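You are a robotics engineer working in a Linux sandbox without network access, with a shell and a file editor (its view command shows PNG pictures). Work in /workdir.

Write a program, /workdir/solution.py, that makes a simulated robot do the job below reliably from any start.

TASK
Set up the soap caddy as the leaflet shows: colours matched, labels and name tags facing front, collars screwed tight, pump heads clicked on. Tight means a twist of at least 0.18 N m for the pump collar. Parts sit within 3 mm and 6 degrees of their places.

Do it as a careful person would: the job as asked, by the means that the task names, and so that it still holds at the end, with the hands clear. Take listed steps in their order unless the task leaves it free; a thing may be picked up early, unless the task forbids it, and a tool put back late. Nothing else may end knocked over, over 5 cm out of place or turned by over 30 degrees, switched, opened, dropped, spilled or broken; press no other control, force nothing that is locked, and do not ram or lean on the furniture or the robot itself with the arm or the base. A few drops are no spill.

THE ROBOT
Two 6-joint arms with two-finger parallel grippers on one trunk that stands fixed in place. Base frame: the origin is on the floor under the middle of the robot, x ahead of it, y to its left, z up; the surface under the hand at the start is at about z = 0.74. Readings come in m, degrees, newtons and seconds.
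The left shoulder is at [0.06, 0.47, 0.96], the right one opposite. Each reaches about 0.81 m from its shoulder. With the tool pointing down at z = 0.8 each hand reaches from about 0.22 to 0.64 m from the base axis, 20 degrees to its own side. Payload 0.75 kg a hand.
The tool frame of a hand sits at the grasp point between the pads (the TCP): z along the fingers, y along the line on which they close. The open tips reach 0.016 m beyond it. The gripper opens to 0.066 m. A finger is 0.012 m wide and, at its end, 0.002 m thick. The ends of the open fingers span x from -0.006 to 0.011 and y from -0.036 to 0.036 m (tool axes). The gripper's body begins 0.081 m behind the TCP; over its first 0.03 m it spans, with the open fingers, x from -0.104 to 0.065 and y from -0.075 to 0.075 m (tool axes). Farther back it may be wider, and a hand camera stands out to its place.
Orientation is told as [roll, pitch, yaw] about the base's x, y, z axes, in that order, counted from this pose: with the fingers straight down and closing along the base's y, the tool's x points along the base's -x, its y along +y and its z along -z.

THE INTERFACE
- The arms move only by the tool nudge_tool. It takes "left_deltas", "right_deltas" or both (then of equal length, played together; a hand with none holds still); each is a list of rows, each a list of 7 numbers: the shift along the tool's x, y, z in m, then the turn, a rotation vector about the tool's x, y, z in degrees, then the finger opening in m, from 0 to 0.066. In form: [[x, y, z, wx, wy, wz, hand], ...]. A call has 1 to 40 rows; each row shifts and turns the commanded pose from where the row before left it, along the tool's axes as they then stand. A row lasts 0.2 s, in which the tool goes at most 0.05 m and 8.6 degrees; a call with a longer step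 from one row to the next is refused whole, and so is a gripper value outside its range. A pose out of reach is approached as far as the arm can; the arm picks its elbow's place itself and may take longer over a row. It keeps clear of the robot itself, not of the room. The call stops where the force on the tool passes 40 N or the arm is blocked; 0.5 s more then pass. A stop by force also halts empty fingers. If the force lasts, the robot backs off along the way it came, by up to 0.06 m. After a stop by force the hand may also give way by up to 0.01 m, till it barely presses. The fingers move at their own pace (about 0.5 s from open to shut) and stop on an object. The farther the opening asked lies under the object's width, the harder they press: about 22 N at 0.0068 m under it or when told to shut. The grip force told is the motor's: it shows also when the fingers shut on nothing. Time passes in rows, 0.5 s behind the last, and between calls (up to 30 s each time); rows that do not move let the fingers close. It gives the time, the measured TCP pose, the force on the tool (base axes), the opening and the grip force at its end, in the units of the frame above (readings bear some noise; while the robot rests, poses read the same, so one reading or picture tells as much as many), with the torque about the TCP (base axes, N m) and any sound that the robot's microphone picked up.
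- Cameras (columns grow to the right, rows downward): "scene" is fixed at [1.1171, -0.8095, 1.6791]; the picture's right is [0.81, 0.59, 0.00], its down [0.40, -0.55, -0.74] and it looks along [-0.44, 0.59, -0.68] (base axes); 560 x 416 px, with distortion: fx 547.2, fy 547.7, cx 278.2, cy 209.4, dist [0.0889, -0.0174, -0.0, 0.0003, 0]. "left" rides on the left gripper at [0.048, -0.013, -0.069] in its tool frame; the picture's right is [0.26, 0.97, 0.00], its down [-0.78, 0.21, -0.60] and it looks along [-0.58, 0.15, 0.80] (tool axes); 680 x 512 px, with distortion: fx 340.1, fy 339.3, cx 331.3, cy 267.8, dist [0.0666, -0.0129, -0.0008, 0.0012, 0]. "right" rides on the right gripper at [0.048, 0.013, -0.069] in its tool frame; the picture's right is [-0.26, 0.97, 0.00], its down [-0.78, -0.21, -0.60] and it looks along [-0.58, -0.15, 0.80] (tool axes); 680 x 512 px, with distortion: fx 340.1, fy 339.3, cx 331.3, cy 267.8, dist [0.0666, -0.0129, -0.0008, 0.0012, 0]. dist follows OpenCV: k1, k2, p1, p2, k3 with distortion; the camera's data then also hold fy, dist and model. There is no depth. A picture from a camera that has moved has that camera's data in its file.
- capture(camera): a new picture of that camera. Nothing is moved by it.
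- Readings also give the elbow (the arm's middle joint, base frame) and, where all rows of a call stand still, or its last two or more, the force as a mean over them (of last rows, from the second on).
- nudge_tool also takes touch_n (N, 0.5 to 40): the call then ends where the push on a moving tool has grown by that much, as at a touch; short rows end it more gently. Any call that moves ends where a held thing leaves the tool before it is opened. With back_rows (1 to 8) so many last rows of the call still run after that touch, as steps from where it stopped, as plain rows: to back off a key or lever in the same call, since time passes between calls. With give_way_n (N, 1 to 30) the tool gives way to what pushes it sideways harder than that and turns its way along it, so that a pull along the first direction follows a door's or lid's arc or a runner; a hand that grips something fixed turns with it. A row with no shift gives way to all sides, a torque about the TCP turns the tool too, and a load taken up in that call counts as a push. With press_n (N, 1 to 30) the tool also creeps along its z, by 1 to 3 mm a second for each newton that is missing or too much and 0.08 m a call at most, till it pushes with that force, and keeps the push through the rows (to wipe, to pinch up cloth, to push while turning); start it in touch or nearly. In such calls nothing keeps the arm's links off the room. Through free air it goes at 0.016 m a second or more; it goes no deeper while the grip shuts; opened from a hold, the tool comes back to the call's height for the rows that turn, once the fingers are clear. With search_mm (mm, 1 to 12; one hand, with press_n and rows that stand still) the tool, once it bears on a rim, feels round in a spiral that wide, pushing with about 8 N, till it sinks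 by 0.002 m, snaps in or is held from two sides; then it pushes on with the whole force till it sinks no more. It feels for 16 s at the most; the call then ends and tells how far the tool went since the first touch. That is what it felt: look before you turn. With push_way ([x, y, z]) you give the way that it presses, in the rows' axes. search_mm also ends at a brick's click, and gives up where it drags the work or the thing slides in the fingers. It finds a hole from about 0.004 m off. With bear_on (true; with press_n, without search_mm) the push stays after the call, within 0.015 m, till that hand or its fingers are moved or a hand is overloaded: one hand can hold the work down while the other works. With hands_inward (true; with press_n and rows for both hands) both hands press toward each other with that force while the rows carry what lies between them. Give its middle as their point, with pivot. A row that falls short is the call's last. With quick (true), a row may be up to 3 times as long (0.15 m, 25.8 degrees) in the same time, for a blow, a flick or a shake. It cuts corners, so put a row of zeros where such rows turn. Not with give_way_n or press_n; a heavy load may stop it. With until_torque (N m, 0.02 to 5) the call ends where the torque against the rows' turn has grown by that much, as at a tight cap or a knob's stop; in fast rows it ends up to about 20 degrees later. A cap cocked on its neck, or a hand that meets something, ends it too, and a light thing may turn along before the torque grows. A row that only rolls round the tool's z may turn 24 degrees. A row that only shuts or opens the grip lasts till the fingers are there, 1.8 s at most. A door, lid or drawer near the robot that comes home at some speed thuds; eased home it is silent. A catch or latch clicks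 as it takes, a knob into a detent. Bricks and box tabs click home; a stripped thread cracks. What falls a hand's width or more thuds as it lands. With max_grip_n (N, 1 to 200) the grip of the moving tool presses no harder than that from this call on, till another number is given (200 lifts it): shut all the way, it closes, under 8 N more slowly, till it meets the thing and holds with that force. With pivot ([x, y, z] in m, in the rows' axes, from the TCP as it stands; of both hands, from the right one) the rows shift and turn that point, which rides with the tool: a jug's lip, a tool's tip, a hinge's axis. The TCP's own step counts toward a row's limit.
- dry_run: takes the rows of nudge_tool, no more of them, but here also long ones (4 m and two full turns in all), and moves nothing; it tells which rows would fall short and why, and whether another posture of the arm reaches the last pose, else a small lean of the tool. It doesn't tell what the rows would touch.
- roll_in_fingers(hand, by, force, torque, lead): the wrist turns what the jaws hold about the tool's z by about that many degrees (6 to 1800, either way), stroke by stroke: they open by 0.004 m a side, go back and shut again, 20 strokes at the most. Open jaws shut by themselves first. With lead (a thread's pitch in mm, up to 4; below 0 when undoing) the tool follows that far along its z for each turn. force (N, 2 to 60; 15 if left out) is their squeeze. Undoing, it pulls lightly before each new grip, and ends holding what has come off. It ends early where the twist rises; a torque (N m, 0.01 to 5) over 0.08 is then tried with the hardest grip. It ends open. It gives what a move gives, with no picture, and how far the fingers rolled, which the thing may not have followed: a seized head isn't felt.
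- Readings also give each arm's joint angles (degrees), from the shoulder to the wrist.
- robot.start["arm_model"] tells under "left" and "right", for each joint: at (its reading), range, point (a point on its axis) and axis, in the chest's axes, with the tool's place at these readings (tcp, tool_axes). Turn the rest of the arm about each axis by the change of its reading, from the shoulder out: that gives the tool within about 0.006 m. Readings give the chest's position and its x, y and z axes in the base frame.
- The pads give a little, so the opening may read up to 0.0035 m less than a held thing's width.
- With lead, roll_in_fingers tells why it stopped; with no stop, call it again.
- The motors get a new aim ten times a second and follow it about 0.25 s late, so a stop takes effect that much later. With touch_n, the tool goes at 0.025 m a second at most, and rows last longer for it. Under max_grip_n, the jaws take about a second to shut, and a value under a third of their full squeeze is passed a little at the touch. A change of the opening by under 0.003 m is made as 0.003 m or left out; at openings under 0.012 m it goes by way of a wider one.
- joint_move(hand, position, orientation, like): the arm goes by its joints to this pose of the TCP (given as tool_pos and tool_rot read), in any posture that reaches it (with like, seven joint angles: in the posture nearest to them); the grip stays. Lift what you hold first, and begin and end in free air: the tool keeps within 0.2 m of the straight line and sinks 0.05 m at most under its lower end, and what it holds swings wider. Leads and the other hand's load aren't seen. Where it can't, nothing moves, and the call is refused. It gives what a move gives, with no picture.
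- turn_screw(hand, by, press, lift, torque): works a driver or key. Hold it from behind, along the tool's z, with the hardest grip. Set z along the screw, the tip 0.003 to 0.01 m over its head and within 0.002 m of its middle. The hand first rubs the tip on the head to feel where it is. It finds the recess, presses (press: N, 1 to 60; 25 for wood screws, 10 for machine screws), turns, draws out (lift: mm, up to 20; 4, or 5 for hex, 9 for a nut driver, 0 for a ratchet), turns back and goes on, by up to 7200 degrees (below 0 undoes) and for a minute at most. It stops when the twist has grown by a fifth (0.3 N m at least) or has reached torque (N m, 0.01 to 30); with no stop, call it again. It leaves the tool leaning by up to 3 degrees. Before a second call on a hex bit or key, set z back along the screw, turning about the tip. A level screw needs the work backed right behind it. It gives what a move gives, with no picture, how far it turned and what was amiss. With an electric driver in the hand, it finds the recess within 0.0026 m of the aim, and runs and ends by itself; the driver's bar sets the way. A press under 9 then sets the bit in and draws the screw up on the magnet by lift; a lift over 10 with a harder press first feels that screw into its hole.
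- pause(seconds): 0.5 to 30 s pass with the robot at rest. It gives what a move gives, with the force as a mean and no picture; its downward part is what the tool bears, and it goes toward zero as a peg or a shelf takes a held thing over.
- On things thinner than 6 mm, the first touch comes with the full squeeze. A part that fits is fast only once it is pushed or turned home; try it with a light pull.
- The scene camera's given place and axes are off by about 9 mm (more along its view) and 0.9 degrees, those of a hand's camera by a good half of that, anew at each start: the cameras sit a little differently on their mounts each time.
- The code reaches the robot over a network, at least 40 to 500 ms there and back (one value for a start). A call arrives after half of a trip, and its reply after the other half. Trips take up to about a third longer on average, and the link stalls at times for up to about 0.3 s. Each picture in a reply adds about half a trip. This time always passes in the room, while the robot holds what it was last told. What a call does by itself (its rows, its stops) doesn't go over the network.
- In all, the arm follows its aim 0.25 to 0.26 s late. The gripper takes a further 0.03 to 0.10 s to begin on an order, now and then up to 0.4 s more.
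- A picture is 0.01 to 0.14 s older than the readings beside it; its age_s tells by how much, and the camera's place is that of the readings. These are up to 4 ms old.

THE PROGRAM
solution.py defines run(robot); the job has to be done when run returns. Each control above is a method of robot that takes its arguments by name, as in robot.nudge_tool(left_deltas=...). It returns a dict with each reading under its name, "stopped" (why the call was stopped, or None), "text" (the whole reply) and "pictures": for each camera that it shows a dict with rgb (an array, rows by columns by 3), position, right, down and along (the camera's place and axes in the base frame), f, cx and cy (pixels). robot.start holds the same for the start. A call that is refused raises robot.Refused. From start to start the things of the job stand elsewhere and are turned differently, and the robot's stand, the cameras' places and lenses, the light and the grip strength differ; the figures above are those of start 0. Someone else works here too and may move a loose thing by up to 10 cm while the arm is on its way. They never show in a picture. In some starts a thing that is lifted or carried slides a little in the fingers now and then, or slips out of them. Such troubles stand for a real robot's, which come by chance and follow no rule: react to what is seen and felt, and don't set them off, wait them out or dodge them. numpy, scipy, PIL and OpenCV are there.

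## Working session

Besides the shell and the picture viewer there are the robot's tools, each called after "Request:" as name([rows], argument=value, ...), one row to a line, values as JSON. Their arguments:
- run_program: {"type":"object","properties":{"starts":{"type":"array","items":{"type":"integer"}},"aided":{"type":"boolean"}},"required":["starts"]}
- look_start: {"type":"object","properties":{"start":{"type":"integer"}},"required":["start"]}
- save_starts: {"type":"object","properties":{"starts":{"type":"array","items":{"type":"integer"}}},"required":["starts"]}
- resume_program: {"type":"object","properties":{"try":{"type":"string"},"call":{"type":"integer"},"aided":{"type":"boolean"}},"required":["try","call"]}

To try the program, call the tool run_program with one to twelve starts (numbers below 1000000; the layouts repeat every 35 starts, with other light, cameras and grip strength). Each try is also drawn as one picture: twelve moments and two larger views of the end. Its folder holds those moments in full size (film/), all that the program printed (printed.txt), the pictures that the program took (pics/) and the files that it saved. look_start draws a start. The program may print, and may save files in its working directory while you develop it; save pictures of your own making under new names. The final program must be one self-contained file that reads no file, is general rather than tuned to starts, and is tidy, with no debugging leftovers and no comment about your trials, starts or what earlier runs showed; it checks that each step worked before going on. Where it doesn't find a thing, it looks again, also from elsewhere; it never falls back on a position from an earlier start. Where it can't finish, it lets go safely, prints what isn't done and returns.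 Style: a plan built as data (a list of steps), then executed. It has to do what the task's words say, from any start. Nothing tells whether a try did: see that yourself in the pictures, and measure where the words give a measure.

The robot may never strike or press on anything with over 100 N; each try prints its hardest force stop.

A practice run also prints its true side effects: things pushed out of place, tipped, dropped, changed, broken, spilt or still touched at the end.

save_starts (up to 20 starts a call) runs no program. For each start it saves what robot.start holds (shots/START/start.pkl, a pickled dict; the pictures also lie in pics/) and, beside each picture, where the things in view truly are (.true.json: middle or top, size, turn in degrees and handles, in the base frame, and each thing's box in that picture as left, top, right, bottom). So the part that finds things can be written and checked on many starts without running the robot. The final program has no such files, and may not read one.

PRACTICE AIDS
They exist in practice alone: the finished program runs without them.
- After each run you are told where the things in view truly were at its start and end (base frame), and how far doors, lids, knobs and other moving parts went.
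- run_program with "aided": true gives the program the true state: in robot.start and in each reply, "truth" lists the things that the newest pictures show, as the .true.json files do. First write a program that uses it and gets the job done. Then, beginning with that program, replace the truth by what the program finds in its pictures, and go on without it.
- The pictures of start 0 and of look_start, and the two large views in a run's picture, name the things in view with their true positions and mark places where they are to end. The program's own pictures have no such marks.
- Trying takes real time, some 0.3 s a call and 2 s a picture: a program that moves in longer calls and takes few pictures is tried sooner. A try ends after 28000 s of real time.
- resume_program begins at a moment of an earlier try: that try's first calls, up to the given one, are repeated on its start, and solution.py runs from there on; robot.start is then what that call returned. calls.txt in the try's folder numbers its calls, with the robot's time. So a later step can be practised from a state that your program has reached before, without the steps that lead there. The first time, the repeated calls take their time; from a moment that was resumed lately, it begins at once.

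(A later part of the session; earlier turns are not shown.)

```bash
cd /workdir; cat dev/k_hands.py
```

```text
# ---------------------------------------------------------------------- taking things and putting them

def sliding(shift, turn):
    """The doubt, in the tool's axes, of a thing that may have slid between the pads."""
    return spread((shift, 0.1 * shift, shift), (0.3 * turn, turn, 0.3 * turn))


Fit = namedtuple("Fit", "base seat way entry lift sight corner lean", defaults=(None, None))
FITS = {
    "tag": Fit("caddy", (SLOT_X, 0, 20), UP, 14, 28, 10, (2, 22), (3, 8)),
    "bottle": Fit("caddy", (POCKET_X, 0, 8), UP, 26, 40, 25, (23, 23), (7, 7)),
    "pump": Fit("bottle", (0, 0, 7.5), UP, 111.5, 125, 45),
    "collar": Fit("bottle", (0, 0, 115.7), UP, 35, 25, 0),
    "clip": Fit("bottle", (0, 0, 123.8), np.array([1.0, 0, 0]), 18, 40, 6),
    "head": Fit("bottle", (0, 0, 136.9), UP, 13.6, 25, 0),
}
COLLAR_HOME, THREAD_PITCH, FIRM_TWIST = 107.8, 3.175, 0.23
SEATED_DOUBTS = {"pump": spread((1, 1, 0.2), (0.7, 0.7, 0)), "clip": flat(1.5, 4), "head": spread((0.3, 0.3, 1), (0.5, 0.5, 4))}
LEAN_IN = [(-3, -4, 4, 1), (-3, -4, -2.5, 1), (3.5, -4, -4, 1), (2.5, 3.5, -4.5, 1), (1.5, 2.5, -11, 0.2)]


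class Hands(Finder):
    """What the arms do with any kind of thing."""

    def sighted(self, arm, thing):
        if self.look(arm).get(thing, 0) < 0.5:
            thing.missed = DOUBTFUL
            raise Trouble(f"the {thing} is not where it was")

    def grasp(self, arm, thing, hold, way):
        """Come to a thing from a way off, in the world's axes, and shut the fingers on it."""
        arm.opening = hold.opening
        self.travel(arm, arm.solve(pose(way) @ thing.frame @ hold.tool)[0], [arm.solve(thing.frame @ hold.tool)[0]])
        self.sighted(arm, thing)
        arm.line(pose(12 * unit(way)) @ thing.frame @ hold.tool)
        self.sighted(arm, thing)
        arm.reach(thing.frame @ hold.tool, 1.2)
        self.look(arm)
        arm.grip(0)
        if abs(arm.width + 1 - hold.width) > 2.5:
            thing.missed = DOUBTFUL
            raise Trouble(f"the fingers did not get a proper hold of the {thing}")
        thing.attach(arm.tool)
        arm.held, arm.hold = thing, hold
        self.centre_in_fingers(arm)

    def take(self, arm, thing, hold):
        """Grip a thing and lift it out of where it stands."""
        self.grasp(arm, thing, hold, HOVER * UP)
        start = arm.frame
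        arm.free_spot = carry(raised(start, FITS[thing.kind].lift), FINGERTIP)
        arm.line(raised(start, 12), pace=6, free=False)
        arm.line(raised(start, FITS[thing.kind].lift), pace=15, free=False)
        self.see_held(arm)

    def hand_over(self, giver, hold):
        """Pass what an arm holds to the other arm."""
        thing, joints = giver.held, plan_meeting(giver, self.room(), hold)
        if joints is None:
            raise Trouble(f"the {thing} cannot be passed from hand to hand")
        self.travel(giver, joints)
        self.see_held(giver)
        thing.loosen(sliding(2, 2), giver.hold.point)
        self.grasp(giver.other, thing, hold, -APPROACH * (thing.frame @ hold.tool)[:3, 2])
        print('      passed', state(giver), state(giver.other))
        giver.held, giver.free_spot = None, carry(giver.frame, FINGERTIP - APPROACH * UP)
        giver.grip(giver.hold.opening)
        giver.back_out()
        self.see_held(giver.other)

    def centre_in_fingers(self, arm):
        """Shut fingers have the thing midway between them, and square to their pads."""
        thing, point = arm.held, carry(arm.held.local, arm.hold.point)
        aslant = np.degrees(thing.local[1, 2])
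        thing.loosen(spread((0.5, 0.5 + abs(point[1]), 0.5), (1 + abs(aslant), 1, 3)), arm.hold.point)
        rows = thing.rows_against(arm.tool, carry(thing.frame, arm.hold.point))
        self.belief.measure(np.array([rows[1], np.cross(thing.local[:3, 2], (0, 1, 0)) @ rows[3:]]),
                            -np.array([point[1], thing.local[1, 2]]), np.diag([0.2, 0.01]) ** 2)

    def see_held(self, arm):
        """Measure anew how a thing sits in the fingers, where it may have slid."""
        thing, shot = arm.held, self.shot(arm)
        self.fit(shot, [other for other in self.things if other is not thing])
        kept, fits, before = self.belief.keep(), [], carry(thing.local, arm.hold.point)
        for shift, turn in ((0.5, 0.7), (4, 5), (8, 15)):
            self.belief.restore(kept)
            thing.loosen(sliding(shift, turn), arm.hold.point)
            match = self.fit_together(shot, [thing], 0.0)[thing]
            fits.append((match - 0.01 * (shift + size(carry(thing.local, arm.hold.point) - before)), self.belief.keep()))
        match, best = max(fits, key=lambda fit: fit[0])
        self.belief.restore(best)
        dbg_shot(self, arm, shot, 'held', [round(f[0], 2) for f in fits], inhand(arm))
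        if match < 0.3:
            raise Trouble(f"the {thing} cannot be made out in the fingers")

    def let_go(self, arm):
        """Take the load off, open the fingers and lift them clear."""
        arm.relax()
        arm.held.attach(None)
        arm.held = None
        arm.grip(arm.hold.opening)
        arm.line(raised(arm.frame, HOVER), pace=10)

    def watch(self, worker, point, later):
        """Bring the other arm's camera to look at a point from across the worker's own line of sight."""
        sight = point - (worker.shoulder.frame @ chain(later[0])[6] @ worker.camera.local)[:3, 3]
        joints = self.viewpoint(worker.other, point, 160, 25, [sight, sight * (1, 1, 0)], later, spare=45)
        path = None if joints is None else route(worker.other, self.room(worker.other), joints)
        if path:
            worker.other.opening = OPEN
            worker.other.fly(path)
        return bool(path)

    def tool_for(self, arm, base, seat, out, aside=(0, 0)):
        """The tool's pose at which the held thing is a way out of its seat, and aside of it."""
        way = FITS[arm.held.kind].way
        shift = out * way + aside[0] * np.cross((0, 1, 0), way) + (0, aside[1], 0)
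        return base.frame @ pose(shift) @ seat @ inverse(arm.held.local)

    def way_out(self, thing, base, seat):
        """How far a thing is from its seat, along the way by which it goes in."""
        return ((inverse(base.frame) @ thing.frame)[:3, 3] - seat[:3, 3]) @ FITS[thing.kind].way

    def line_up(self, arm, base, seat):
        """Bring the held thing just before its seat, and measure how the two stand to each other."""
        fit = FITS[arm.held.kind]
        joints = arm.solve(np.array([self.tool_for(arm, base, seat, out) for out in (fit.entry + 8, 0)]))[0]
        hover = arm.solve(raised(self.tool_for(arm, base, seat, fit.entry + 8), 20))[0]
        self.travel(arm, hover, joints)
        self.see_held(arm)
        watched = self.watch(arm, carry(base.frame @ seat, fit.entry * fit.way + fit.sight * UP), joints)
        arm.line(self.tool_for(arm, base, seat, fit.entry + 8), pace=8)
        sights = [self.look(arm)]
        print('      own', rel(arm.held, base, seat), inhand(arm), err(self, arm.held))
        if watched:
            arm.held.loosen(sliding(1.5, 1.5) + spread(0.3, 0.7), arm.hold.point)
            sights.append(self.look(arm.other))
            print('      obs', rel(arm.held, base, seat), inhand(arm), err(self, arm.held))
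        if max((sight[base] for sight in sights if base in sight), default=1) < 0.25:
            base.missed = self.caddy.missed = DOUBTFUL
            raise Trouble(f"the {base} is not where it was")

    def lean_in(self, arm, base, seat, attempt):
        """Dip one corner of the held thing into its opening, slide it against the walls and straighten it."""
        thing, fit = arm.held, FITS[arm.held.kind]
        options = []
        for signs in itertools.product((-1, 1), repeat=2):
            corner, tools = np.r_[np.multiply(signs, fit.corner), 0], []
            for x, y, out, lean in LEAN_IN:
                axes = spin(np.radians(lean * np.array([-signs[1] * fit.lean[1], signs[0] * fit.lean[0], 0])))
                place = corner + np.r_[np.multiply(signs, (x, y)), fit.entry + out]
                tools.append(base.frame @ seat @ pose(place, axes) @ pose(-corner) @ inverse(thing.local))
            joints, costs = arm.solve(np.array(tools))
            gap = self.room(arm, without=[base]).gaps(arm.balls(joints), enough=8.0).min()
            options.append((costs.max() - 0.5 * gap, tools))
        options.sort(key=lambda option: option[0])
        options = [tools for cost, tools in options if cost <= options[0][0] + 1.5]
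        first, *others = options[attempt % len(options)]
        arm.line(first, pace=6)
        arm.glide(*others)
        print('      lean', rel(thing, base, seat))

    def push_home(self, arm, base, seat):
        """Lower the held thing into its seat, and press lightly."""
        arm.line(self.tool_for(arm, base, seat, 0), pace=6, free=False)
        arm.press(self.tool_for(arm, base, seat, 0), -2.5 * UP, arm.held.local[:3, 3])

    def slide_on(self, arm, base, seat):
        """Slide the held clip round the stem, but not so far that the bottle leans. Stop if a prong catches."""
        point = arm.held.local[:3, 3]
        mouth, midway, home = [raised(self.tool_for(arm, base, seat, out), 1.5) for out in (15, 7, 0.6)]
        arm.reach(mouth, 0.9, point)
        print('      mouth', rel(arm.held, base, seat))
        arm.line(midway, pace=3)
        print('      midway', rel(arm.held, base, seat))
        if size(arm.miss(midway, point)[:2]) < 3:
            arm.reach(home, 0.9, point)
        print('      slid', rel(arm.held, base, seat), state(arm))

    def press_on(self, arm, base, seat):
        """Press the held head onto the spigot, harder and harder till it snaps or the fingers would slide."""
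        head, entry = arm.held, FITS["head"].entry
        arm.reach(self.tool_for(arm, base, seat, entry + 3), 1.0, head.local[:3, 3])
        print('      reach', rel(head, base, seat))
        arm.line(self.tool_for(arm, base, seat, entry - 4), pace=4, free=False)
        print('      down', rel(head, base, seat))
        aside = np.zeros(2)
        for force in (3, 6, 9, 12):
            out = self.way_out(head, base, seat)
            if head.is_fast or (force > 6 and out > entry - 2.5):
                break
            aside -= (inverse(base.frame) @ head.frame)[:2, 3]
            arm.press(self.tool_for(arm, base, seat, max(out - 3, 0), aside), -force * UP, head.local[:3, 3])
            print('      press', force, rel(head, base, seat), state(arm), yaws(self, arm.other))
            head.is_fast = "snap" in arm.reply["text"]

    def insert(self, arm, base, seat):
        """Put the held thing into its seat, and see that it is there."""
        thing, fit = arm.held, FITS[arm.held.kind]
        way = base.frame[:3, :3] @ fit.way
        for attempt in range(4):
            self.line_up(arm, base, seat)
            if fit.corner:
                self.lean_in(arm, base, seat, attempt)
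            if not fit.corner or self.way_out(thing, base, seat) < fit.entry - 5:
                {"clip": self.slide_on, "head": self.press_on}.get(thing.kind, self.push_home)(arm, base, seat)
                if thing.is_fast:
                    return
                self.see_held(arm)
                print('      home', rel(thing, base, seat), state(arm))
                if self.way_out(thing, base, seat) < (fit.entry - 4 if thing.kind == "head" else 3):
                    return
            arm.line(pose((fit.entry + 10 - self.way_out(thing, base, seat)) * way) @ arm.frame, pace=6, free=False)
        raise Trouble(f"the {thing} does not go into its place")

    def touch(self, thing, holds, way):
        """Bring shut fingers, in the best of some holds, to a way off a thing. Returns the arm and the hold."""
        arm, hold, *_ = best_legs([(arm, holds, 0) for arm in self.arms.values()], self.room(without=[thing]),
                                  [Site(None, thing.frame, way)])[0]
        if arm is None:
            raise Trouble(f"the {thing} is out of reach")
        arm.opening = 0.0
        self.travel(arm, arm.solve(raised(thing.frame @ pose(way) @ hold.tool, 25))[0], [arm.solve(thing.frame @ hold.tool)[0]])
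        self.sighted(arm, thing)
        arm.reach(thing.frame @ pose(way) @ hold.tool, 1.0)
        return arm, hold

    def click(self, head):
        """Push on the top of a head with the fingers' tips, harder and harder till it snaps."""
        arm, hold = self.touch(head, HOLDS["head top"], 4 * UP)
        start = head.frame @ hold.tool
        arm.line(start, pace=4, free=False)
        for force in (4, 8, 12, 16, 20, 24, 27):
            sunk = max(arm.miss(start, FINGERTIP)[2], 0)
            arm.press(raised(start, -sunk - 1), -force * UP)
            print('      click', force, mm(arm.miss(start, FINGERTIP)), state(arm))
            head.is_fast = "snap" in arm.reply["text"]
            if head.is_fast:
                break
        arm.relax()
        arm.back_out()
        head.loosen(spread((0.1, 0.1, 3), (0, 0, 3)))
        self.sighted(arm, head)
        print('   clicked', head.is_fast, rel(head, head.parent))
        if not head.is_fast and head.local[2, 3] > FITS["head"].seat[2] + 1:
            raise Trouble("the head does not click on")

    def leave_in(self, arm, base, seat):
        """Let go of the held thing in its seat, and see how it sits."""
        thing = arm.held
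        self.let_go(arm)
        self.caddy.loosen(flat(0.3, 0.2))
        thing.put(base, seat, SEATED_DOUBTS.get(thing.kind, flat(0.3, 0.5)))
        self.sighted(arm, thing)
        print('   seated', rel(thing, base, seat), err(self, thing), self.robot.calls, yaws(self, arm))

    def straighten(self, thing, site):
        """Take hold of a thing that sits askew, and bring it to its place without lifting it."""
        arm, hold, *_ = easiest(self.arms.values(), self.room(without=[thing]), thing.kind, site._replace(way=UP))
        if arm is None:
            raise Trouble(f"the {thing} sits askew and is out of reach")
        print('== straighten', thing, rel(thing, site.base, site.seat))
        self.grasp(arm, thing, hold, HOVER * UP)
        self.see_held(arm)
        arm.reach(raised(self.tool_for(arm, site.base, site.seat, 0), not thing.is_fast), 0.9, thing.local[:3, 3])
        self.leave_in(arm, site.base, site.seat)

    def set_down(self, arm, site):
        """Stand the held thing on an open surface."""
        thing = arm.held
        self.travel(arm, arm.solve(raised(site.frame, 25) @ inverse(thing.local))[0])
        self.see_held(arm)
        arm.line(raised(site.frame, 6) @ inverse(thing.local), pace=6)
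        arm.glide(raised(site.frame, -2.5) @ inverse(thing.local))
        place = upright(*thing.frame[:2, 3], site.frame[2, 3], yaw_of(thing.frame))
        self.let_go(arm)
        thing.put(None, place, flat(1.5, 2))
        self.sighted(arm, thing)

    def tighten(self, collar):
        """Screw a collar down stroke by stroke. Near its end the turn goes in small steps, till the twist is firm."""
        bottle = collar.parent
        arm, stroke = plan_stroke(self.arms.values(), self.room(without=[collar]), carry(bottle.frame, COLLAR_HOME * UP))
        if arm is None:
            raise Trouble("no arm can turn the collar")
        print('   stroke', arm.side, len(stroke), 180 - tilt_of(stroke[0]))
        sinking = THREAD_PITCH * STROKE_STEP / 360

        def path(lower=0.0):
            return list(arm.solve(np.array([pose(collar.frame[:3, 3] - lower * (0.5 + k * sinking) * UP) @ tool
                                            for k, tool in enumerate(stroke)]))[0])

        arm.opening = STROKE_OPENING
        self.travel(arm, arm.solve(pose(collar.frame[:3, 3] + HOVER * UP) @ stroke[0])[0], later=path())
        self.sighted(arm, collar)
        arm.line(pose(collar.frame[:3, 3]) @ stroke[0], pace=8)
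        idle, steps_left, is_tight = [], (collar.local[2, 3] - COLLAR_HOME) / sinking, False
        while not is_tight and steps_left > -60:
            self.sighted(arm, collar)
            turn, done = path(lower=1.0), 0
            arm.grip(0)
            while abs(arm.width + 1 - HOLDS["collar"][0].width) < 2.5 and done < len(turn) - 1 and not is_tight:
                count = int(np.clip(steps_left - 7, 1, len(turn) - 1 - done))
                arm.follow(turn[done + 1:done + count + 1], free=False, start=turn[done])
                done, steps_left = done + count, steps_left - count
                is_tight = arm.twist() > FIRM_TWIST + np.clip(np.median(idle or [0.1]), 0.02, 0.1)
                idle.append(arm.twist())
            arm.relax()
            arm.grip(STROKE_OPENING)
            collar.local[2, 3] = COLLAR_HOME + max(steps_left, 0) * sinking
            if not done:
                break
            if not is_tight:
                arm.follow(path()[done::-1])
        arm.line(raised(arm.frame, HOVER), pace=10)
        collar.loosen(spread((0.1, 0.1, 2), 0))
        self.sighted(arm, collar)
        print('   tightened', is_tight, round(steps_left), np.array(idle), rel(collar, bottle), err(self, collar))
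        if not is_tight or collar.local[2, 3] > COLLAR_HOME + 3:
            raise Trouble("the collar is not tight")
        collar.is_fast = True

    def drag(self, target):
        """Give the caddy one pull toward a pose, with shut fingers in a pocket."""
        caddy = self.caddy
        leg, slack, pull, end = plan_pull(self.arms.values(), self.room(without=[caddy]), caddy, target)
        arm, tool = leg.arm, leg.site.seat @ leg.hold.tool
        arm.opening = 0.0
        self.travel(arm, arm.solve(raised(caddy.frame @ tool, HOVER))[0])
        self.sighted(arm, caddy)
        arm.line(caddy.frame @ tool, pace=10)
        arm.free_spot, caddy.missed = None, DOUBTFUL
        arm.line(caddy.frame @ pose(slack) @ tool, pace=6, free=False)
        arm.shove(caddy.frame @ pose(slack + pull) @ tool, FINGERTIP)
        arm.relax()
        back = pose(-0.6 * caddy.frame[:3, :3] @ slack) @ arm.frame
        arm.line(back, raised(back, HOVER), pace=10)
        caddy.put(None, end, flat(4 + 0.1 * size(pull), 2 + 0.06 * size(pull)))
        print('   drag', desc(leg, caddy), leg.hold.point, slack, pull, 'predicted', mm(step_between(target, caddy.frame)))
        self.locate(caddy)
```

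```bash
cd /workdir; cat dev/m_job.py exp/full.py
```

```text
# ---------------------------------------------------------------------- the job

ROUND_PARTS = ("pump", "collar")
CADDY_SPOTS = [upright(x, y, 0) for x, ys in ((-43, (-37, -18, 0, 18, 37)), (-15, (-30, 0, 30)), (15, (0,))) for y in ys]
DEAR, UNDOABLE = 10.0, 100.0
ALLOWED_SHIFT, ALLOWED_TURN = 2.0, 3.5


class Job(Hands):
    """Where each part belongs, and getting it there."""

    def places(self, kind, colour):
        """The sites at which a part of a kind is in its place at the station of a colour."""
        fit = FITS[kind]
        base, = self.all(fit.base, None if fit.base == "caddy" else colour)
        station = pose((0, PITCH * (COLOURS.index(colour) - 1) * (base is self.caddy), 0))
        return [Site(base, station @ upright(*fit.seat, yaw), (fit.entry + 12) * fit.way)
                for yaw in (range(0, 360, 30) if kind in ROUND_PARTS else [0])]

    def occupant(self, kind, colour):
        place = self.places(kind, colour)[0]
        return next((thing for thing in self.all(kind) if thing.parent is place.base and not thing.lost
                     and size(thing.local[:3, 3] - place.seat[:3, 3]) < 16), None)

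    def part_for(self, kind, colour):
        """The part for a station: the one of its colour, or one that is there, in a hand or still loose."""
        held = [arm.held for arm in self.arms.values() if arm.held and arm.held.kind == kind]
        loose = sorted((thing for thing in self.all(kind) if thing.parent is None), key=lambda thing: thing.frame[1, 3])
        return next(filter(None, [*self.all(kind, colour), self.occupant(kind, colour), *held, *loose]))

    def rests(self, thing, room):
        """Where a thing can be put down on its way: in the empty places of its kind, or on free ground."""
        sites = [site for colour in COLOURS if thing.kind in ("tag", "bottle", "pump", "clip")
                 and not self.occupant(thing.kind, colour) for site in self.places(thing.kind, colour)]
        if thing.kind not in ("tag", "pump"):
            middle = self.stand.frame[1, 3]
            sites += free_spots(room, thing.kind, self.spots(range(-80, 181, 20), middle + np.arange(-200, 201, 20)))
        return sites

    def first_leg(self, thing, goals):
        """How best to begin bringing a thing to a goal. A tag may go from hand to hand, another part be fetched nearer."""
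        arms, room = self.arms.values(), self.room(without=[thing])
        source = Site(None, thing.frame, FITS[thing.kind].lift * UP)

        def plan(start, ends):
            return plan_carry(arms, room, HOLDS[thing.kind], start, ends, lambda: self.rests(thing, room))

        legs = [plan(source, goals)]
        if thing.kind == "tag":
            legs.append(plan_passes(*[easiest(arms, room, "tag", site) for site in (source, goals[0])]))
        elif thing.kind != "pump" and legs[0].cost > DEAR:
            handy = free_spots(room, thing.kind, self.spots((0, 20, 40), np.sign(thing.frame[1, 3]) * np.arange(250, 341, 30)))
            if handy:
                nearer = plan(source, [site for site in handy if site.frame[0, 0] > 0.99])
                legs.append(nearer._replace(cost=nearer.cost + RELAY_COST + plan(nearer.site, goals).cost))
        return min(legs, key=lambda leg: leg.cost)

    def leg_in_hand(self, arm, goals):
        """The best way on for a thing that is in a hand already: to a goal, else to a rest."""
        thing, room = arm.held, self.room()
        hold = arm.hold._replace(tool=inverse(thing.local))
        leg = min(best_legs([(arm, [hold], 0)], room, goals), key=lambda leg: leg.cost)
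        if leg.arm is None and thing.kind == "tag":
            return plan_passes(Leg(arm, hold, None, 0), easiest(self.arms.values(), room, "tag", goals[0]))
        return leg if leg.arm else min(best_legs([(arm, [hold], 0)], room, self.rests(thing, room)) + [leg],
                                       key=lambda leg: leg.cost)

    def deposit(self, arm, site):
        """Leave the held thing at a site."""
        thing = arm.held
        if site.base is None:
            return self.set_down(arm, site)
        self.insert(arm, site.base, site.seat)
        height = self.way_out(thing, site.base, site.seat) if thing.kind == "head" and not thing.is_fast else 0
        self.leave_in(arm, site.base, raised(site.seat, height))

    def bring(self, thing, goals):
        """Bring a thing to one of the goals, by way of rests or of the other hand if need be."""
        for _ in range(5):
            holder = next((arm for arm in self.arms.values() if arm.held is thing), None)
            leg = self.leg_in_hand(holder, goals) if holder else self.first_leg(thing, goals)
            if leg.arm is None:
                break
            arm = leg.arm
            print('==', thing, desc(leg, thing), leg.site.frame[:3, 3], 'passes', len(leg.passes))
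            if not holder:
                self.take(arm, thing, leg.hold)
            for hold in leg.passes:
                self.hand_over(arm, hold)
                arm = arm.other
            self.deposit(arm, leg.site)
            if any(leg.site is goal for goal in goals):
                return
        raise Trouble(f"the {thing} cannot be brought to its place")

    def rehearse(self, carries, spot, later):
        """What it would cost to do carries with the caddy at a spot; what can wait counts for a tenth."""
        kept, total = self.belief.keep(), 0.0
        self.caddy.local = spot
        for carry_now, weight in [*zip(carries, itertools.repeat(1.0)), *zip(later, itertools.repeat(0.1))]:
            thing, goals = self.part_for(*carry_now), self.places(*carry_now)
            total += weight * min(self.first_leg(thing, goals).cost, UNDOABLE)
            thing.put(goals[0].base, goals[0].seat, spread(0, 0))
        self.belief.restore(kept)
        return total

    def find_parts(self):
        """Find every part; the tags' holders are under the tags."""
        for arm in self.arms.values():
            arm.relax()
        self.find_lost()
        for holder, tag in zip(self.all("holder"), self.all("tag")):
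            holder.local, holder.lost = tag.frame.copy(), False

    def clear_way(self, colour):
        """If a bottle keeps the hands from a tag, stand that bottle behind the tray."""
        tag, = self.all("tag", colour)
        bottle = min(self.all("bottle"), key=lambda bottle: size((bottle.frame - tag.frame)[:2, 3]))
        source = Site(None, tag.frame, FITS["tag"].lift * UP)
        hindered, free = [easiest(self.arms.values(), self.room(without=gone), "tag", source).cost
                          for gone in ([tag], [tag, bottle])]
        if hindered > free + 0.7 or any(arm.held is bottle for arm in self.arms.values()):
            sites = free_spots(self.room(without=[bottle]), "bottle", self.spots([-170], range(-400, -279, 30)))
            self.bring(bottle, [site for site in sites if site.frame[0, 0] > 0.99])

    def arrange_caddy(self, carries, later=()):
        """Draw the caddy to where the arms can best do the carries, unless it stands well enough."""
        costs = [self.rehearse(carries, spot, later) for spot in CADDY_SPOTS]
        target = CADDY_SPOTS[np.argmin(costs)]
        print('   spots', np.array(costs))
        for _ in range(7):
            miss, cost = step_between(self.caddy.frame, target), self.rehearse(carries, self.caddy.frame, later)
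            print('   caddy miss', mm(miss), round(cost, 1))
            if size(miss[:2]) + 100 * abs(miss[5]) < 4 or (abs(np.degrees(miss[5])) < 3 and cost < 1.15 * min(costs) + 2):
                return
            self.drag(target)
        raise Trouble("the caddy does not come to where it is needed")

    def put(self, kind, colour):
        """Put a part in its place at the station of a colour."""
        thing, goals = self.part_for(kind, colour), self.places(kind, colour)
        if thing is self.occupant(kind, colour):
            return
        if kind == "tag" and not thing.parent and self.first_leg(thing, goals).arm is None:
            self.arrange_caddy([(kind, colour)])
        self.bring(thing, goals)

    def fasten(self, kind, colour):
        """Screw a collar tight or click a head on, unless that is done."""
        self.put(kind, colour)
        thing = self.occupant(kind, colour)
        if not thing.is_fast:
            self.tighten(thing) if kind == "collar" else self.click(thing)

    def check(self, kind, colour):
        """Look afresh at a part that sits loosely: put it back if it has gone, and straighten it if it has shifted."""
        self.fasten(kind, colour) if kind == "head" else self.put(kind, colour)
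        thing, place = self.occupant(kind, colour), self.places(kind, colour)[0]
        thing.loosen(SEATED_DOUBTS[kind])
        self.locate(thing)
        miss = step_between(place.frame, thing.frame)
        print('   check', thing, mm(miss), err(self, thing), yaws(self, None))
        if size(miss[:3]) > ALLOWED_SHIFT or abs(np.degrees(miss[5])) > ALLOWED_TURN:
            if thing is self.occupant(kind, colour):
                self.straighten(thing, place)
            raise Trouble(f"the {thing} does not sit as it should")

    def recover(self):
        """After trouble: note what has dropped, open empty fingers and draw the hands back."""
        for arm in self.arms.values():
            if arm.held and arm.width < 0.4 * arm.hold.width:
                dropped, arm.held = arm.held, None
                dropped.attach(None)
                dropped.missed = DOUBTFUL
            if arm.held:
                arm.held.put(arm.tool, inverse(arm.hold.tool), sliding(3, 3) + spread(0.3, 1))
            arm.relax()
            if not arm.held and not arm.opening and arm.width > 1:
                arm.grip(min(arm.width + 16, OPEN))
            arm.back_out()

    def attempt(self, step):
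        """Do a step, with further tries after trouble. Returns None, or what went wrong in the end."""
        trouble = None
        for _ in range(4):
            try:
                if trouble:
                    self.recover()
                if step.action is not Job.find_parts:
                    self.review()
                return step.action(self, *step.arguments)
            except (Trouble, self.robot.Refused) as error:
                trouble = str(error)
                print('TROUBLE', step.text, ':', trouble, self.robot.calls)
            except NotFound as error:
                return str(error)
        return trouble

    def withdraw(self):
        """Put down whatever is still held, and take the hands away."""
        for arm in self.arms.values():
            self.park(arm)


Step = namedtuple("Step", "text action arguments")
CARRIES = {kind: [(kind, colour) for colour in COLOURS[::way]]
           for kind, way in (("tag", -1), ("bottle", -1), ("pump", 1), ("collar", 1), ("clip", -1), ("head", 1))}
AFTER_TAGS = [each for kind in CARRIES if kind != "tag" for each in CARRIES[kind]]


def steps_for(kind, *actions):
    """For each station in turn, a step for each of the texts, actions and kinds of parts."""
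    return [Step(text.format(colour), action, (*(other or [kind]), colour))
            for _, colour in CARRIES[kind] for text, action, *other in actions]


PLAN = [
    Step("find the parts", Job.find_parts, ()),
    *[Step(f"clear the way to the {colour} tag", Job.clear_way, (colour,)) for colour in COLOURS],
    Step("draw the caddy within reach for the tags", Job.arrange_caddy, (CARRIES["tag"], AFTER_TAGS)),
    *steps_for("tag", ("put the {} name tag into its slot", Job.put)),
    Step("draw the caddy within reach for the rest", Job.arrange_caddy, (AFTER_TAGS,)),
    *steps_for("bottle", ("stand the {} bottle in its pocket", Job.put)),
    *steps_for("pump", ("put a pump into the {} bottle", Job.put)),
    *steps_for("collar", ("put a collar on the {} bottle", Job.put), ("screw the {} bottle's collar tight", Job.fasten)),
    *steps_for("clip", ("slide the {} lock clip on", Job.put)),
    *steps_for("head", ("see that the {} lock clip sits right", Job.check, "clip"),
               ("click a head onto the {} bottle", Job.fasten)),
    *steps_for("head", ("see that the {} bottle's head faces front", Job.check)),
    Step("take the hands away", Job.withdraw, ()),
]
def run(robot):
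    robot=Counted(robot); t=time.process_time(); first=0
    if RESUME:
        first,robot.calls=RESUME[1:]; cell=load_state(RESUME[0],robot)
    else:
        cell=Job(robot,find_kit(robot.start['pictures']['scene']))
        cell.K=kit_of(robot.start['truth']) if 'truth' in robot.start else np.eye(4)
    robot.truth=robot.start.get('truth',[])
    for k,step in enumerate(PLAN):
        if k<first: continue
        if k>LAST: break
        print('STEP',k,step.text,'call',robot.calls,'t',max(a.reply['time'] for a in cell.arms.values()),'cpu',round(time.process_time()-t))
        trouble=cell.attempt(step)
        if trouble: print('FAILED',step.text,trouble); builtins.print('FAILED',step.text,trouble); return
        save_state(cell,f's{k+1}')
    print('DONE','call',robot.calls,'t',max(a.reply['time'] for a in cell.arms.values()),'cpu',round(time.process_time()-t))
```

```bash
cd /workdir; cat dev/f_arm.py dev/g_room.py
```

```text
# ---------------------------------------------------------------------- moving a soft arm

class Trouble(Exception):
    """A step did not go as it should."""


def between(start, end, share):
    return shifted(start, share * step_between(start, end))


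def straight(poses, pace):
    """Poses along straight lines from the first pose through the others, about pace millimetres apart."""
    path = []
    for start, end in zip(poses, poses[1:]):
        step = step_between(start, end)
        count = int(max(size(step[:3]), 200 * size(step[3:])) / pace) + 1
        path += [between(start, end, (k + 1) / count) for k in range(count)]


class Arm:
    """One arm. Its joints trail their aims by an amount that depends on the way they last moved, so
    every aim is set ahead by that lag, and the lag is learnt from the readings."""

    LAG = np.radians([[0.1, 0.65, 0.55, 0.12, 0.25, 0.12], [-0.1, -0.35, 0.1, -0.12, -0.1, -0.12]])
    STIFFNESS = np.array([80.0, 220.0, 200.0, 50.0, 50.0, 10.0]) * 1000

    def __init__(self, robot, belief, stand, side):
        self.robot, self.side = robot, side
        self.other = self.held = self.hold = self.free_spot = None
        self.reply, self.joints = robot.start, read_joints(side, robot.start)
        self.aim, self.ways, self.learnt = self.joints, np.zeros(6, int), np.zeros((2, 6))
        self.opening, self.width = OPEN, 1000 * robot.start[side + "_gripper_width"]
        self.shoulder = Body(belief, stand, shoulder_of(side), spread(6, 0.5))
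        self.linkage = Linkage(belief, self.shoulder, self.joints)
        self.tool = Body(belief, self.linkage, np.eye(4), spread(1, 0.3), fingers(self.width))
        self.palm = Body(belief, self.tool, np.eye(4), np.zeros((0, 0)), PALM)
        view = View(robot.start["pictures"][side])
        stated = inverse(read_tool(side, robot.start)) @ view.stated
        self.camera = Body(belief, self.tool, fit_mount(view, stated, self.width)[0], spread(0.2, 0.06))

    @property
    def frame(self):
        return self.tool.frame

    @property
    def berth(self):
        """How far the arm should keep from things on its way: the farther, the less sure its own place is."""
        return 12 + 1.5 * self.tool.doubt_against(None)

    def solve(self, tools):
        """The joint readings at which the tool truly has these poses, and what they cost."""
        true, span = joints_for(inverse(self.shoulder.frame) @ tools @ inverse(self.tool.local))
        joints = true
        for _ in range(2):
            joints = joints + true - self.linkage.true_joints(joints)
        return joints, strain(joints, span)

    def balls(self, joints, opening=None):
        """Balls that cover the arm and what it holds, for rows of joint angles."""
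        frames = [self.shoulder.frame @ frame for frame in chain(self.linkage.true_joints(joints))]
        hand = hand_balls(self.width if opening is None else opening)
        if self.held and opening is None:
            skin = skin_of(self.held.kind, self.held.local)
            hand = np.vstack([hand, np.c_[skin, np.full(len(skin), 2.0)]])
        parts = [(frames[1], [(x, 0, 0, 58) for x in (180, 240, 300)]),
                 (frames[2], [(x, 0, 0, 42) for x in range(60, 301, 30)]), (frames[6] @ self.tool.local, hand)]
        return np.concatenate([np.concatenate([
            np.array(balls)[:, :3] @ frame[:, :3, :3].transpose(0, 2, 1) + frame[:, None, :3, 3],
            np.tile(np.array(balls)[:, 3:], (len(joints), 1, 1))], -1) for frame, balls in parts], 1)

    def lag(self, joints, ways):
        """How far each joint rests from its aim after moving down (way 0) or up (way 1)."""
        frames = chain(joints)
        heading = frames[0][:3, 0]
        load = heading @ (0.006 * frames[2] + 0.0105 * frames[4] + 0.004 * frames[6])[:3, 3]
        lag = self.LAG + self.learnt
        lag[:, 1] += np.radians([0.16, 0.1]) * load
        return lag[ways, np.arange(6)]

    def learn(self, miss, gain):
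        miss = np.clip(miss, -0.012, 0.012)
        self.learnt[self.ways, np.arange(6)] += gain * miss
        self.learnt[1 - self.ways, np.arange(6)] += 0.4 * gain * miss
        self.learnt = np.clip(self.learnt, -0.02, 0.02)

    def note(self, reply):
        for arm in (self, self.other):
            arm.reply, arm.width = reply, 1000 * reply[arm.side + "_gripper_width"]
            arm.tool.shape = fingers(arm.width)
            arm.joints = read_joints(arm.side, reply)
            arm.linkage.moved_to(arm.joints)

    def check(self, may_stop=False):
        """Raise if the last call lost what is held, or ended early when it should not."""
        cut_short = self.reply["stopped"] or "out of reach" in self.reply["text"]
        if cut_short:
            self.aim = self.joints
        if self.held and not self.opening and self.width < 0.4 * self.hold.width:
            raise Trouble(f"the {self.held} slipped out of the fingers")
        if cut_short and not may_stop:
            raise Trouble(f"the {self.side} arm was held up: {self.reply['stopped'] or 'out of reach'}")
        return not cut_short

    def send(self, aims, still=0, **options):
        """Play aims of the joints as rows of the tool; False if a stop that was asked for came."""
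        rows, last = [], chain(self.aim)[6]
        for aim in aims:
            target = chain(aim)[6]
            step = step_between(np.eye(4), inverse(last) @ target)
            count = int(max(size(step[:3]) / 48, np.degrees(size(step[3:])) / 8.4)) + 1
            start = last
            for k in range(count):
                now = between(start, target, (k + 1) / count)
                step = step_between(np.eye(4), inverse(last) @ now)
                rows.append(np.r_[step[:3] / 1000, np.degrees(step[3:]), self.opening / 1000].tolist())
                last = now
        rows += [[0.0] * 6 + [self.opening / 1000]] * still
        self.aim = aims[-1] if aims else self.aim
        for first in range(0, len(rows), 40):
            self.note(self.robot.nudge_tool(**{self.side + "_deltas": rows[first:first + 40]}, **options))
            if not self.check(may_stop="until_torque" in options):
                return False
        return True

    def follow(self, path, exact=True, free=True, start=None, **options):
        """Move through joint angles. If exact, a joint that reverses first takes up its play.
        free: nothing is touched, so that what is missed at the end is lag."""
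        aims, last, moved = [], self.joints if start is None else start, np.zeros(6, bool)
        self.asked = path[-1]
        for joints in path:
            if (joints < LIMITS[0]).any() or (joints > LIMITS[1]).any() or np.abs(joints - last).max() > 0.5:
                raise Trouble(f"the {self.side} arm cannot go that way")
            moving = np.abs(joints - last) > np.radians(0.01)
            ways = np.where(moving, joints > last, self.ways).astype(int)
            lag = self.lag(joints, ways)
            if exact and (ways != self.ways)[:3].any():
                aims.append(last - lag)
            aims.append(joints - lag)
            last, self.ways, moved = np.where(moving, joints, last), ways, moved | moving
        arrived = self.send(aims, still=int(exact), **options)
        if arrived and free:
            self.learn((self.joints - path[-1]) * moved, 0.6)
        return arrived

    def fly(self, path):
        """Follow a route through free air, and remember where it ends as a spot to come back to."""
        self.free_spot = None
        self.follow(path, exact=False)
        self.free_spot = carry(self.frame, FINGERTIP)

    def back_out(self):
        """Draw the hand back to where it came from, or else lift it."""
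        shift = 30 * UP if self.free_spot is None else self.free_spot - carry(self.frame, FINGERTIP)
        if size(shift) > 3:
            self.line(pose(shift) @ self.frame, pace=8, free=False)

    def miss(self, target, point):
        """The step that would bring the tool to a pose, about a point of the tool."""
        return step_between(self.frame @ pose(point), target @ pose(point))

    def line(self, *targets, pace=20.0, **options):
        """Move the tool along straight lines, by about pace millimetres a row."""
        return self.follow(list(self.solve(straight([self.frame, *targets], pace))[0]), **options)

    def reach(self, target, within, point=FINGERTIP):
        """Go straight to a pose nearby, and correct what is missed."""
        for _ in range(3):
            self.line(target, pace=6)
            if size(self.miss(target, point)[:3]) < within:
                return

    def glide(self, *targets, pace=2.0):
        """Go on slowly in touch with something: from the pose last asked for, not from the one reached."""
        start = self.shoulder.frame @ chain(self.linkage.true_joints(self.asked))[6] @ self.tool.local
        self.follow(list(self.solve(straight([start, *targets], pace))[0]), free=False, start=self.asked)

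    def grip(self, opening, **options):
        self.opening = float(opening)
        self.send([], still=1, **options)

    def aim_at(self, aim):
        """Give the joints an absolute aim nearby: it is met more exactly than the end of a row."""
        if np.abs(aim - self.joints).max() > 0.35:
            raise Trouble(f"the {self.side} arm is far from where it should be")
        tool, sign = shoulder_of(self.side) @ chain(aim)[6], SIGN[self.side]
        try:
            reply = self.robot.joint_move(
                hand=self.side, position=(tool[:3, 3] / 1000).tolist(),
                orientation=Rotation.from_matrix(tool[:3, :3] @ TOOL_DOWN).as_euler("xyz", degrees=True).tolist(),
                like=np.insert(np.degrees(aim) * [sign, 1, 1, sign, 1, sign], 2, 0).tolist())
        except self.robot.Refused:
            self.send([aim], still=1)
        else:
            self.aim = aim
            self.note(reply)
            self.check()

    def relax(self):
        """Aim at where the arm is, so that it presses on nothing."""
        self.aim_at(self.joints - self.lag(self.joints, np.zeros(6, int)) / 2
                    - self.lag(self.joints, np.ones(6, int)) / 2)

    def twist(self):
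        """The torque against a clockwise turn about the vertical, from the last joint: it has the least friction."""
        axis = read_tool(self.side, self.reply)[:3, 2]
        return self.reply[self.side + "_moment"] @ axis / axis[2]

    def give(self, joints, force, point):
        """How far the joints yield when a point of the tool pushes with a force (world axes)."""
        frames = chain(joints)
        force = self.shoulder.frame[:3, :3].T @ force
        return jacobian(frames).T @ np.r_[force, np.cross(frames[6][:3, :3] @ point, force)] / self.STIFFNESS

    def press(self, target, force=np.zeros(3), point=FINGERTIP):
        """Go on to a pose, so as to push there with a force."""
        joints = self.solve(target)[0]
        self.aim_at(joints - self.lag(joints, self.ways) + self.give(joints, force, point))

    def shove(self, target, point):
        """Go straight to a pose against friction, pushing the harder along the way the more the tool trails."""
        start, way, force = self.frame, self.miss(target, point)[:3], 7.0
        count = int(size(way) / 10) + 1
        self.ways = (self.solve(target)[0] > self.joints).astype(int)
        for k in range(1, count + 5):
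            goal = between(start, target, min(k / count, 1))
            joints, last = self.solve(goal)[0], self.aim
            aim = joints - self.lag(joints, self.ways) + self.give(joints, force * unit(way), point)
            self.send([last + share * (aim - last) for share in (0.33, 0.67, 1)], still=1)
            behind = self.miss(goal, point)[:3] @ unit(way)
            if k >= count and behind < 2:
                return
            force = np.clip(force + 0.5 * behind, 0, 20)


# ---------------------------------------------------------------------- keeping clear of things

SURROUNDINGS = [block(900, 900, -100, 0), block(900, 200, 0, 65, y=645), block(900, 200, 0, 65, y=-645),
                block(200, 900, 0, 65, x=450), block(200, 900, 0, 65, x=-440)]
RAISE_HAND = np.radians([0, -1, 0, 0, 1, 0])


def skin_of(kind, frame, spacing=14.0):
    """Points all over the bulk of a thing."""
    points = []
    for centre, half, radius in BULK[kind]:
        grid = np.stack(np.meshgrid(*[np.linspace(-h, h, int(2 * h / spacing) + 2) for h in half]), -1).reshape(-1, 3)
        grid = grid[(np.abs(grid) > half - 1e-6).any(1)]
        core = np.clip(grid[:, :2], radius - half[:2], half[:2] - radius)
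        grid[:, :2] = core + radius * unit(grid[:, :2] - core)
        points.append(carry(frame @ centre, grid))
    return np.vstack(points)


class Room:
    """The table and the things on it as blocks, and balls that stand for an arm. A lost thing may be anywhere."""

    def __init__(self, things, balls=np.zeros((0, 4))):
        blocks = SURROUNDINGS + [(thing.frame @ centre, half, radius) for thing in things if not thing.lost
                                 for centre, half, radius in BULK[thing.kind]]
        lost = [thing for thing in things if thing.lost and thing.kind != "holder"]
        heights = [thing.shape.start[:, 2].max() + (TRAY_FLOOR if thing.lost else thing.frame[2, 3])
                   for thing in things if thing in lost or any(map(thing.rides_on, lost))]
        blocks += [block(900, 900, 0, max(heights))] if heights else []
        self.blocks = [(inverse(frame), half, radius) for frame, half, radius in blocks]
        self.middles = np.array([frame[:3, 3] for frame, _, _ in blocks])
        self.extents = np.array([np.abs(frame[:3, :3]) @ half for frame, half, _ in blocks])
        self.balls = balls

    def gaps(self, balls, enough=30.0):
        """How far each set of balls (..., ball, 4) keeps from everything; no more is told than enough."""
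        flat = balls.reshape(-1, 4)
        gaps = np.full(len(flat), enough)
        low, high = (flat[:, :3] - flat[:, 3:] - enough).T.copy(), (flat[:, :3] + flat[:, 3:] + enough).T.copy()
        for (back, half, radius), middle, extent in zip(self.blocks, self.middles, self.extents):
            near = np.flatnonzero(low[2] < middle[2] + extent[2])
            for axis in (1, 0):
                near = near[(low[axis, near] < (middle + extent)[axis]) & (high[axis, near] > (middle - extent)[axis])]
            if len(near):
                beyond = np.abs(carry(back, flat[near, :3])) - half
                side = beyond[:, :2] + radius
                side = np.hypot(*np.maximum(side, 0).T) + np.minimum(side.max(1), 0) - radius
                gap = np.hypot(np.maximum(side, 0), np.maximum(beyond[:, 2], 0))
                gap += np.minimum(np.maximum(side, beyond[:, 2]), 0)
                gaps[near] = np.minimum(gaps[near], gap - flat[near, 3])
        if len(self.balls):
            apart = cdist(flat[:, :3], self.balls[:, :3]) - self.balls[:, 3]
            gaps = np.minimum(gaps, apart.min(1) - flat[:, 3])
        return gaps.reshape(balls.shape[:-1]).min(-1)


def eased(waypoints, pace=1.0):
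    """Joint angles, row by row, along straight legs that start and end gently."""
    rows = []
    for start, end in zip(waypoints, waypoints[1:]):
        tools = chain(start + np.linspace(0, 1, 9)[:, None] * (end - start))[6]
        length = np.linalg.norm(np.diff(tools[:, :3, 3], axis=0), axis=1).sum()
        count = int(max(length / 28, np.degrees(np.abs(end - start)).max() / 6.5) / pace) + 2
        share = np.arange(1, count + 1) / count
        rows += list(start + (share - 0.1 * np.sin(2 * np.pi * share))[:, None] * (end - start))
    return np.array(rows)


def route(arm, room, end):
    """Joint angles that lead an arm, with what it holds, clear of the room to other angles; or None."""
    start = arm.joints
    needed = min(arm.berth, room.gaps(arm.balls(np.array([start, end])), arm.berth + 2).min() - 1.5)
    lifts = sorted(itertools.product((0, 5, 10, 18, 28), repeat=2), key=sum)
    ways = [[start + a * RAISE_HAND] * (a > 0) + [end + b * RAISE_HAND] * (b > 0) for a, b in lifts]
    chance = np.random.default_rng(0)
    for _ in range(60):
        middle = (start + end) / 2 + 15 * RAISE_HAND + np.radians([15, 15, 15, 25, 20, 0]) * chance.normal(size=6)
        ways.append([start + chance.uniform(0, 12) * RAISE_HAND, middle, end + chance.uniform(0, 12) * RAISE_HAND])
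    for vias in ways:
        if all((via > LIMITS[0] + 0.1).all() and (via < LIMITS[1] - 0.1).all() for via in vias):
            if all(room.gaps(arm.balls(eased([start, *vias, end], pace)), max(needed, 0) + 1).min() > needed
                   for pace in (2.0, 0.3)):
                return list(eased([start, *vias, end]))
    return None
```

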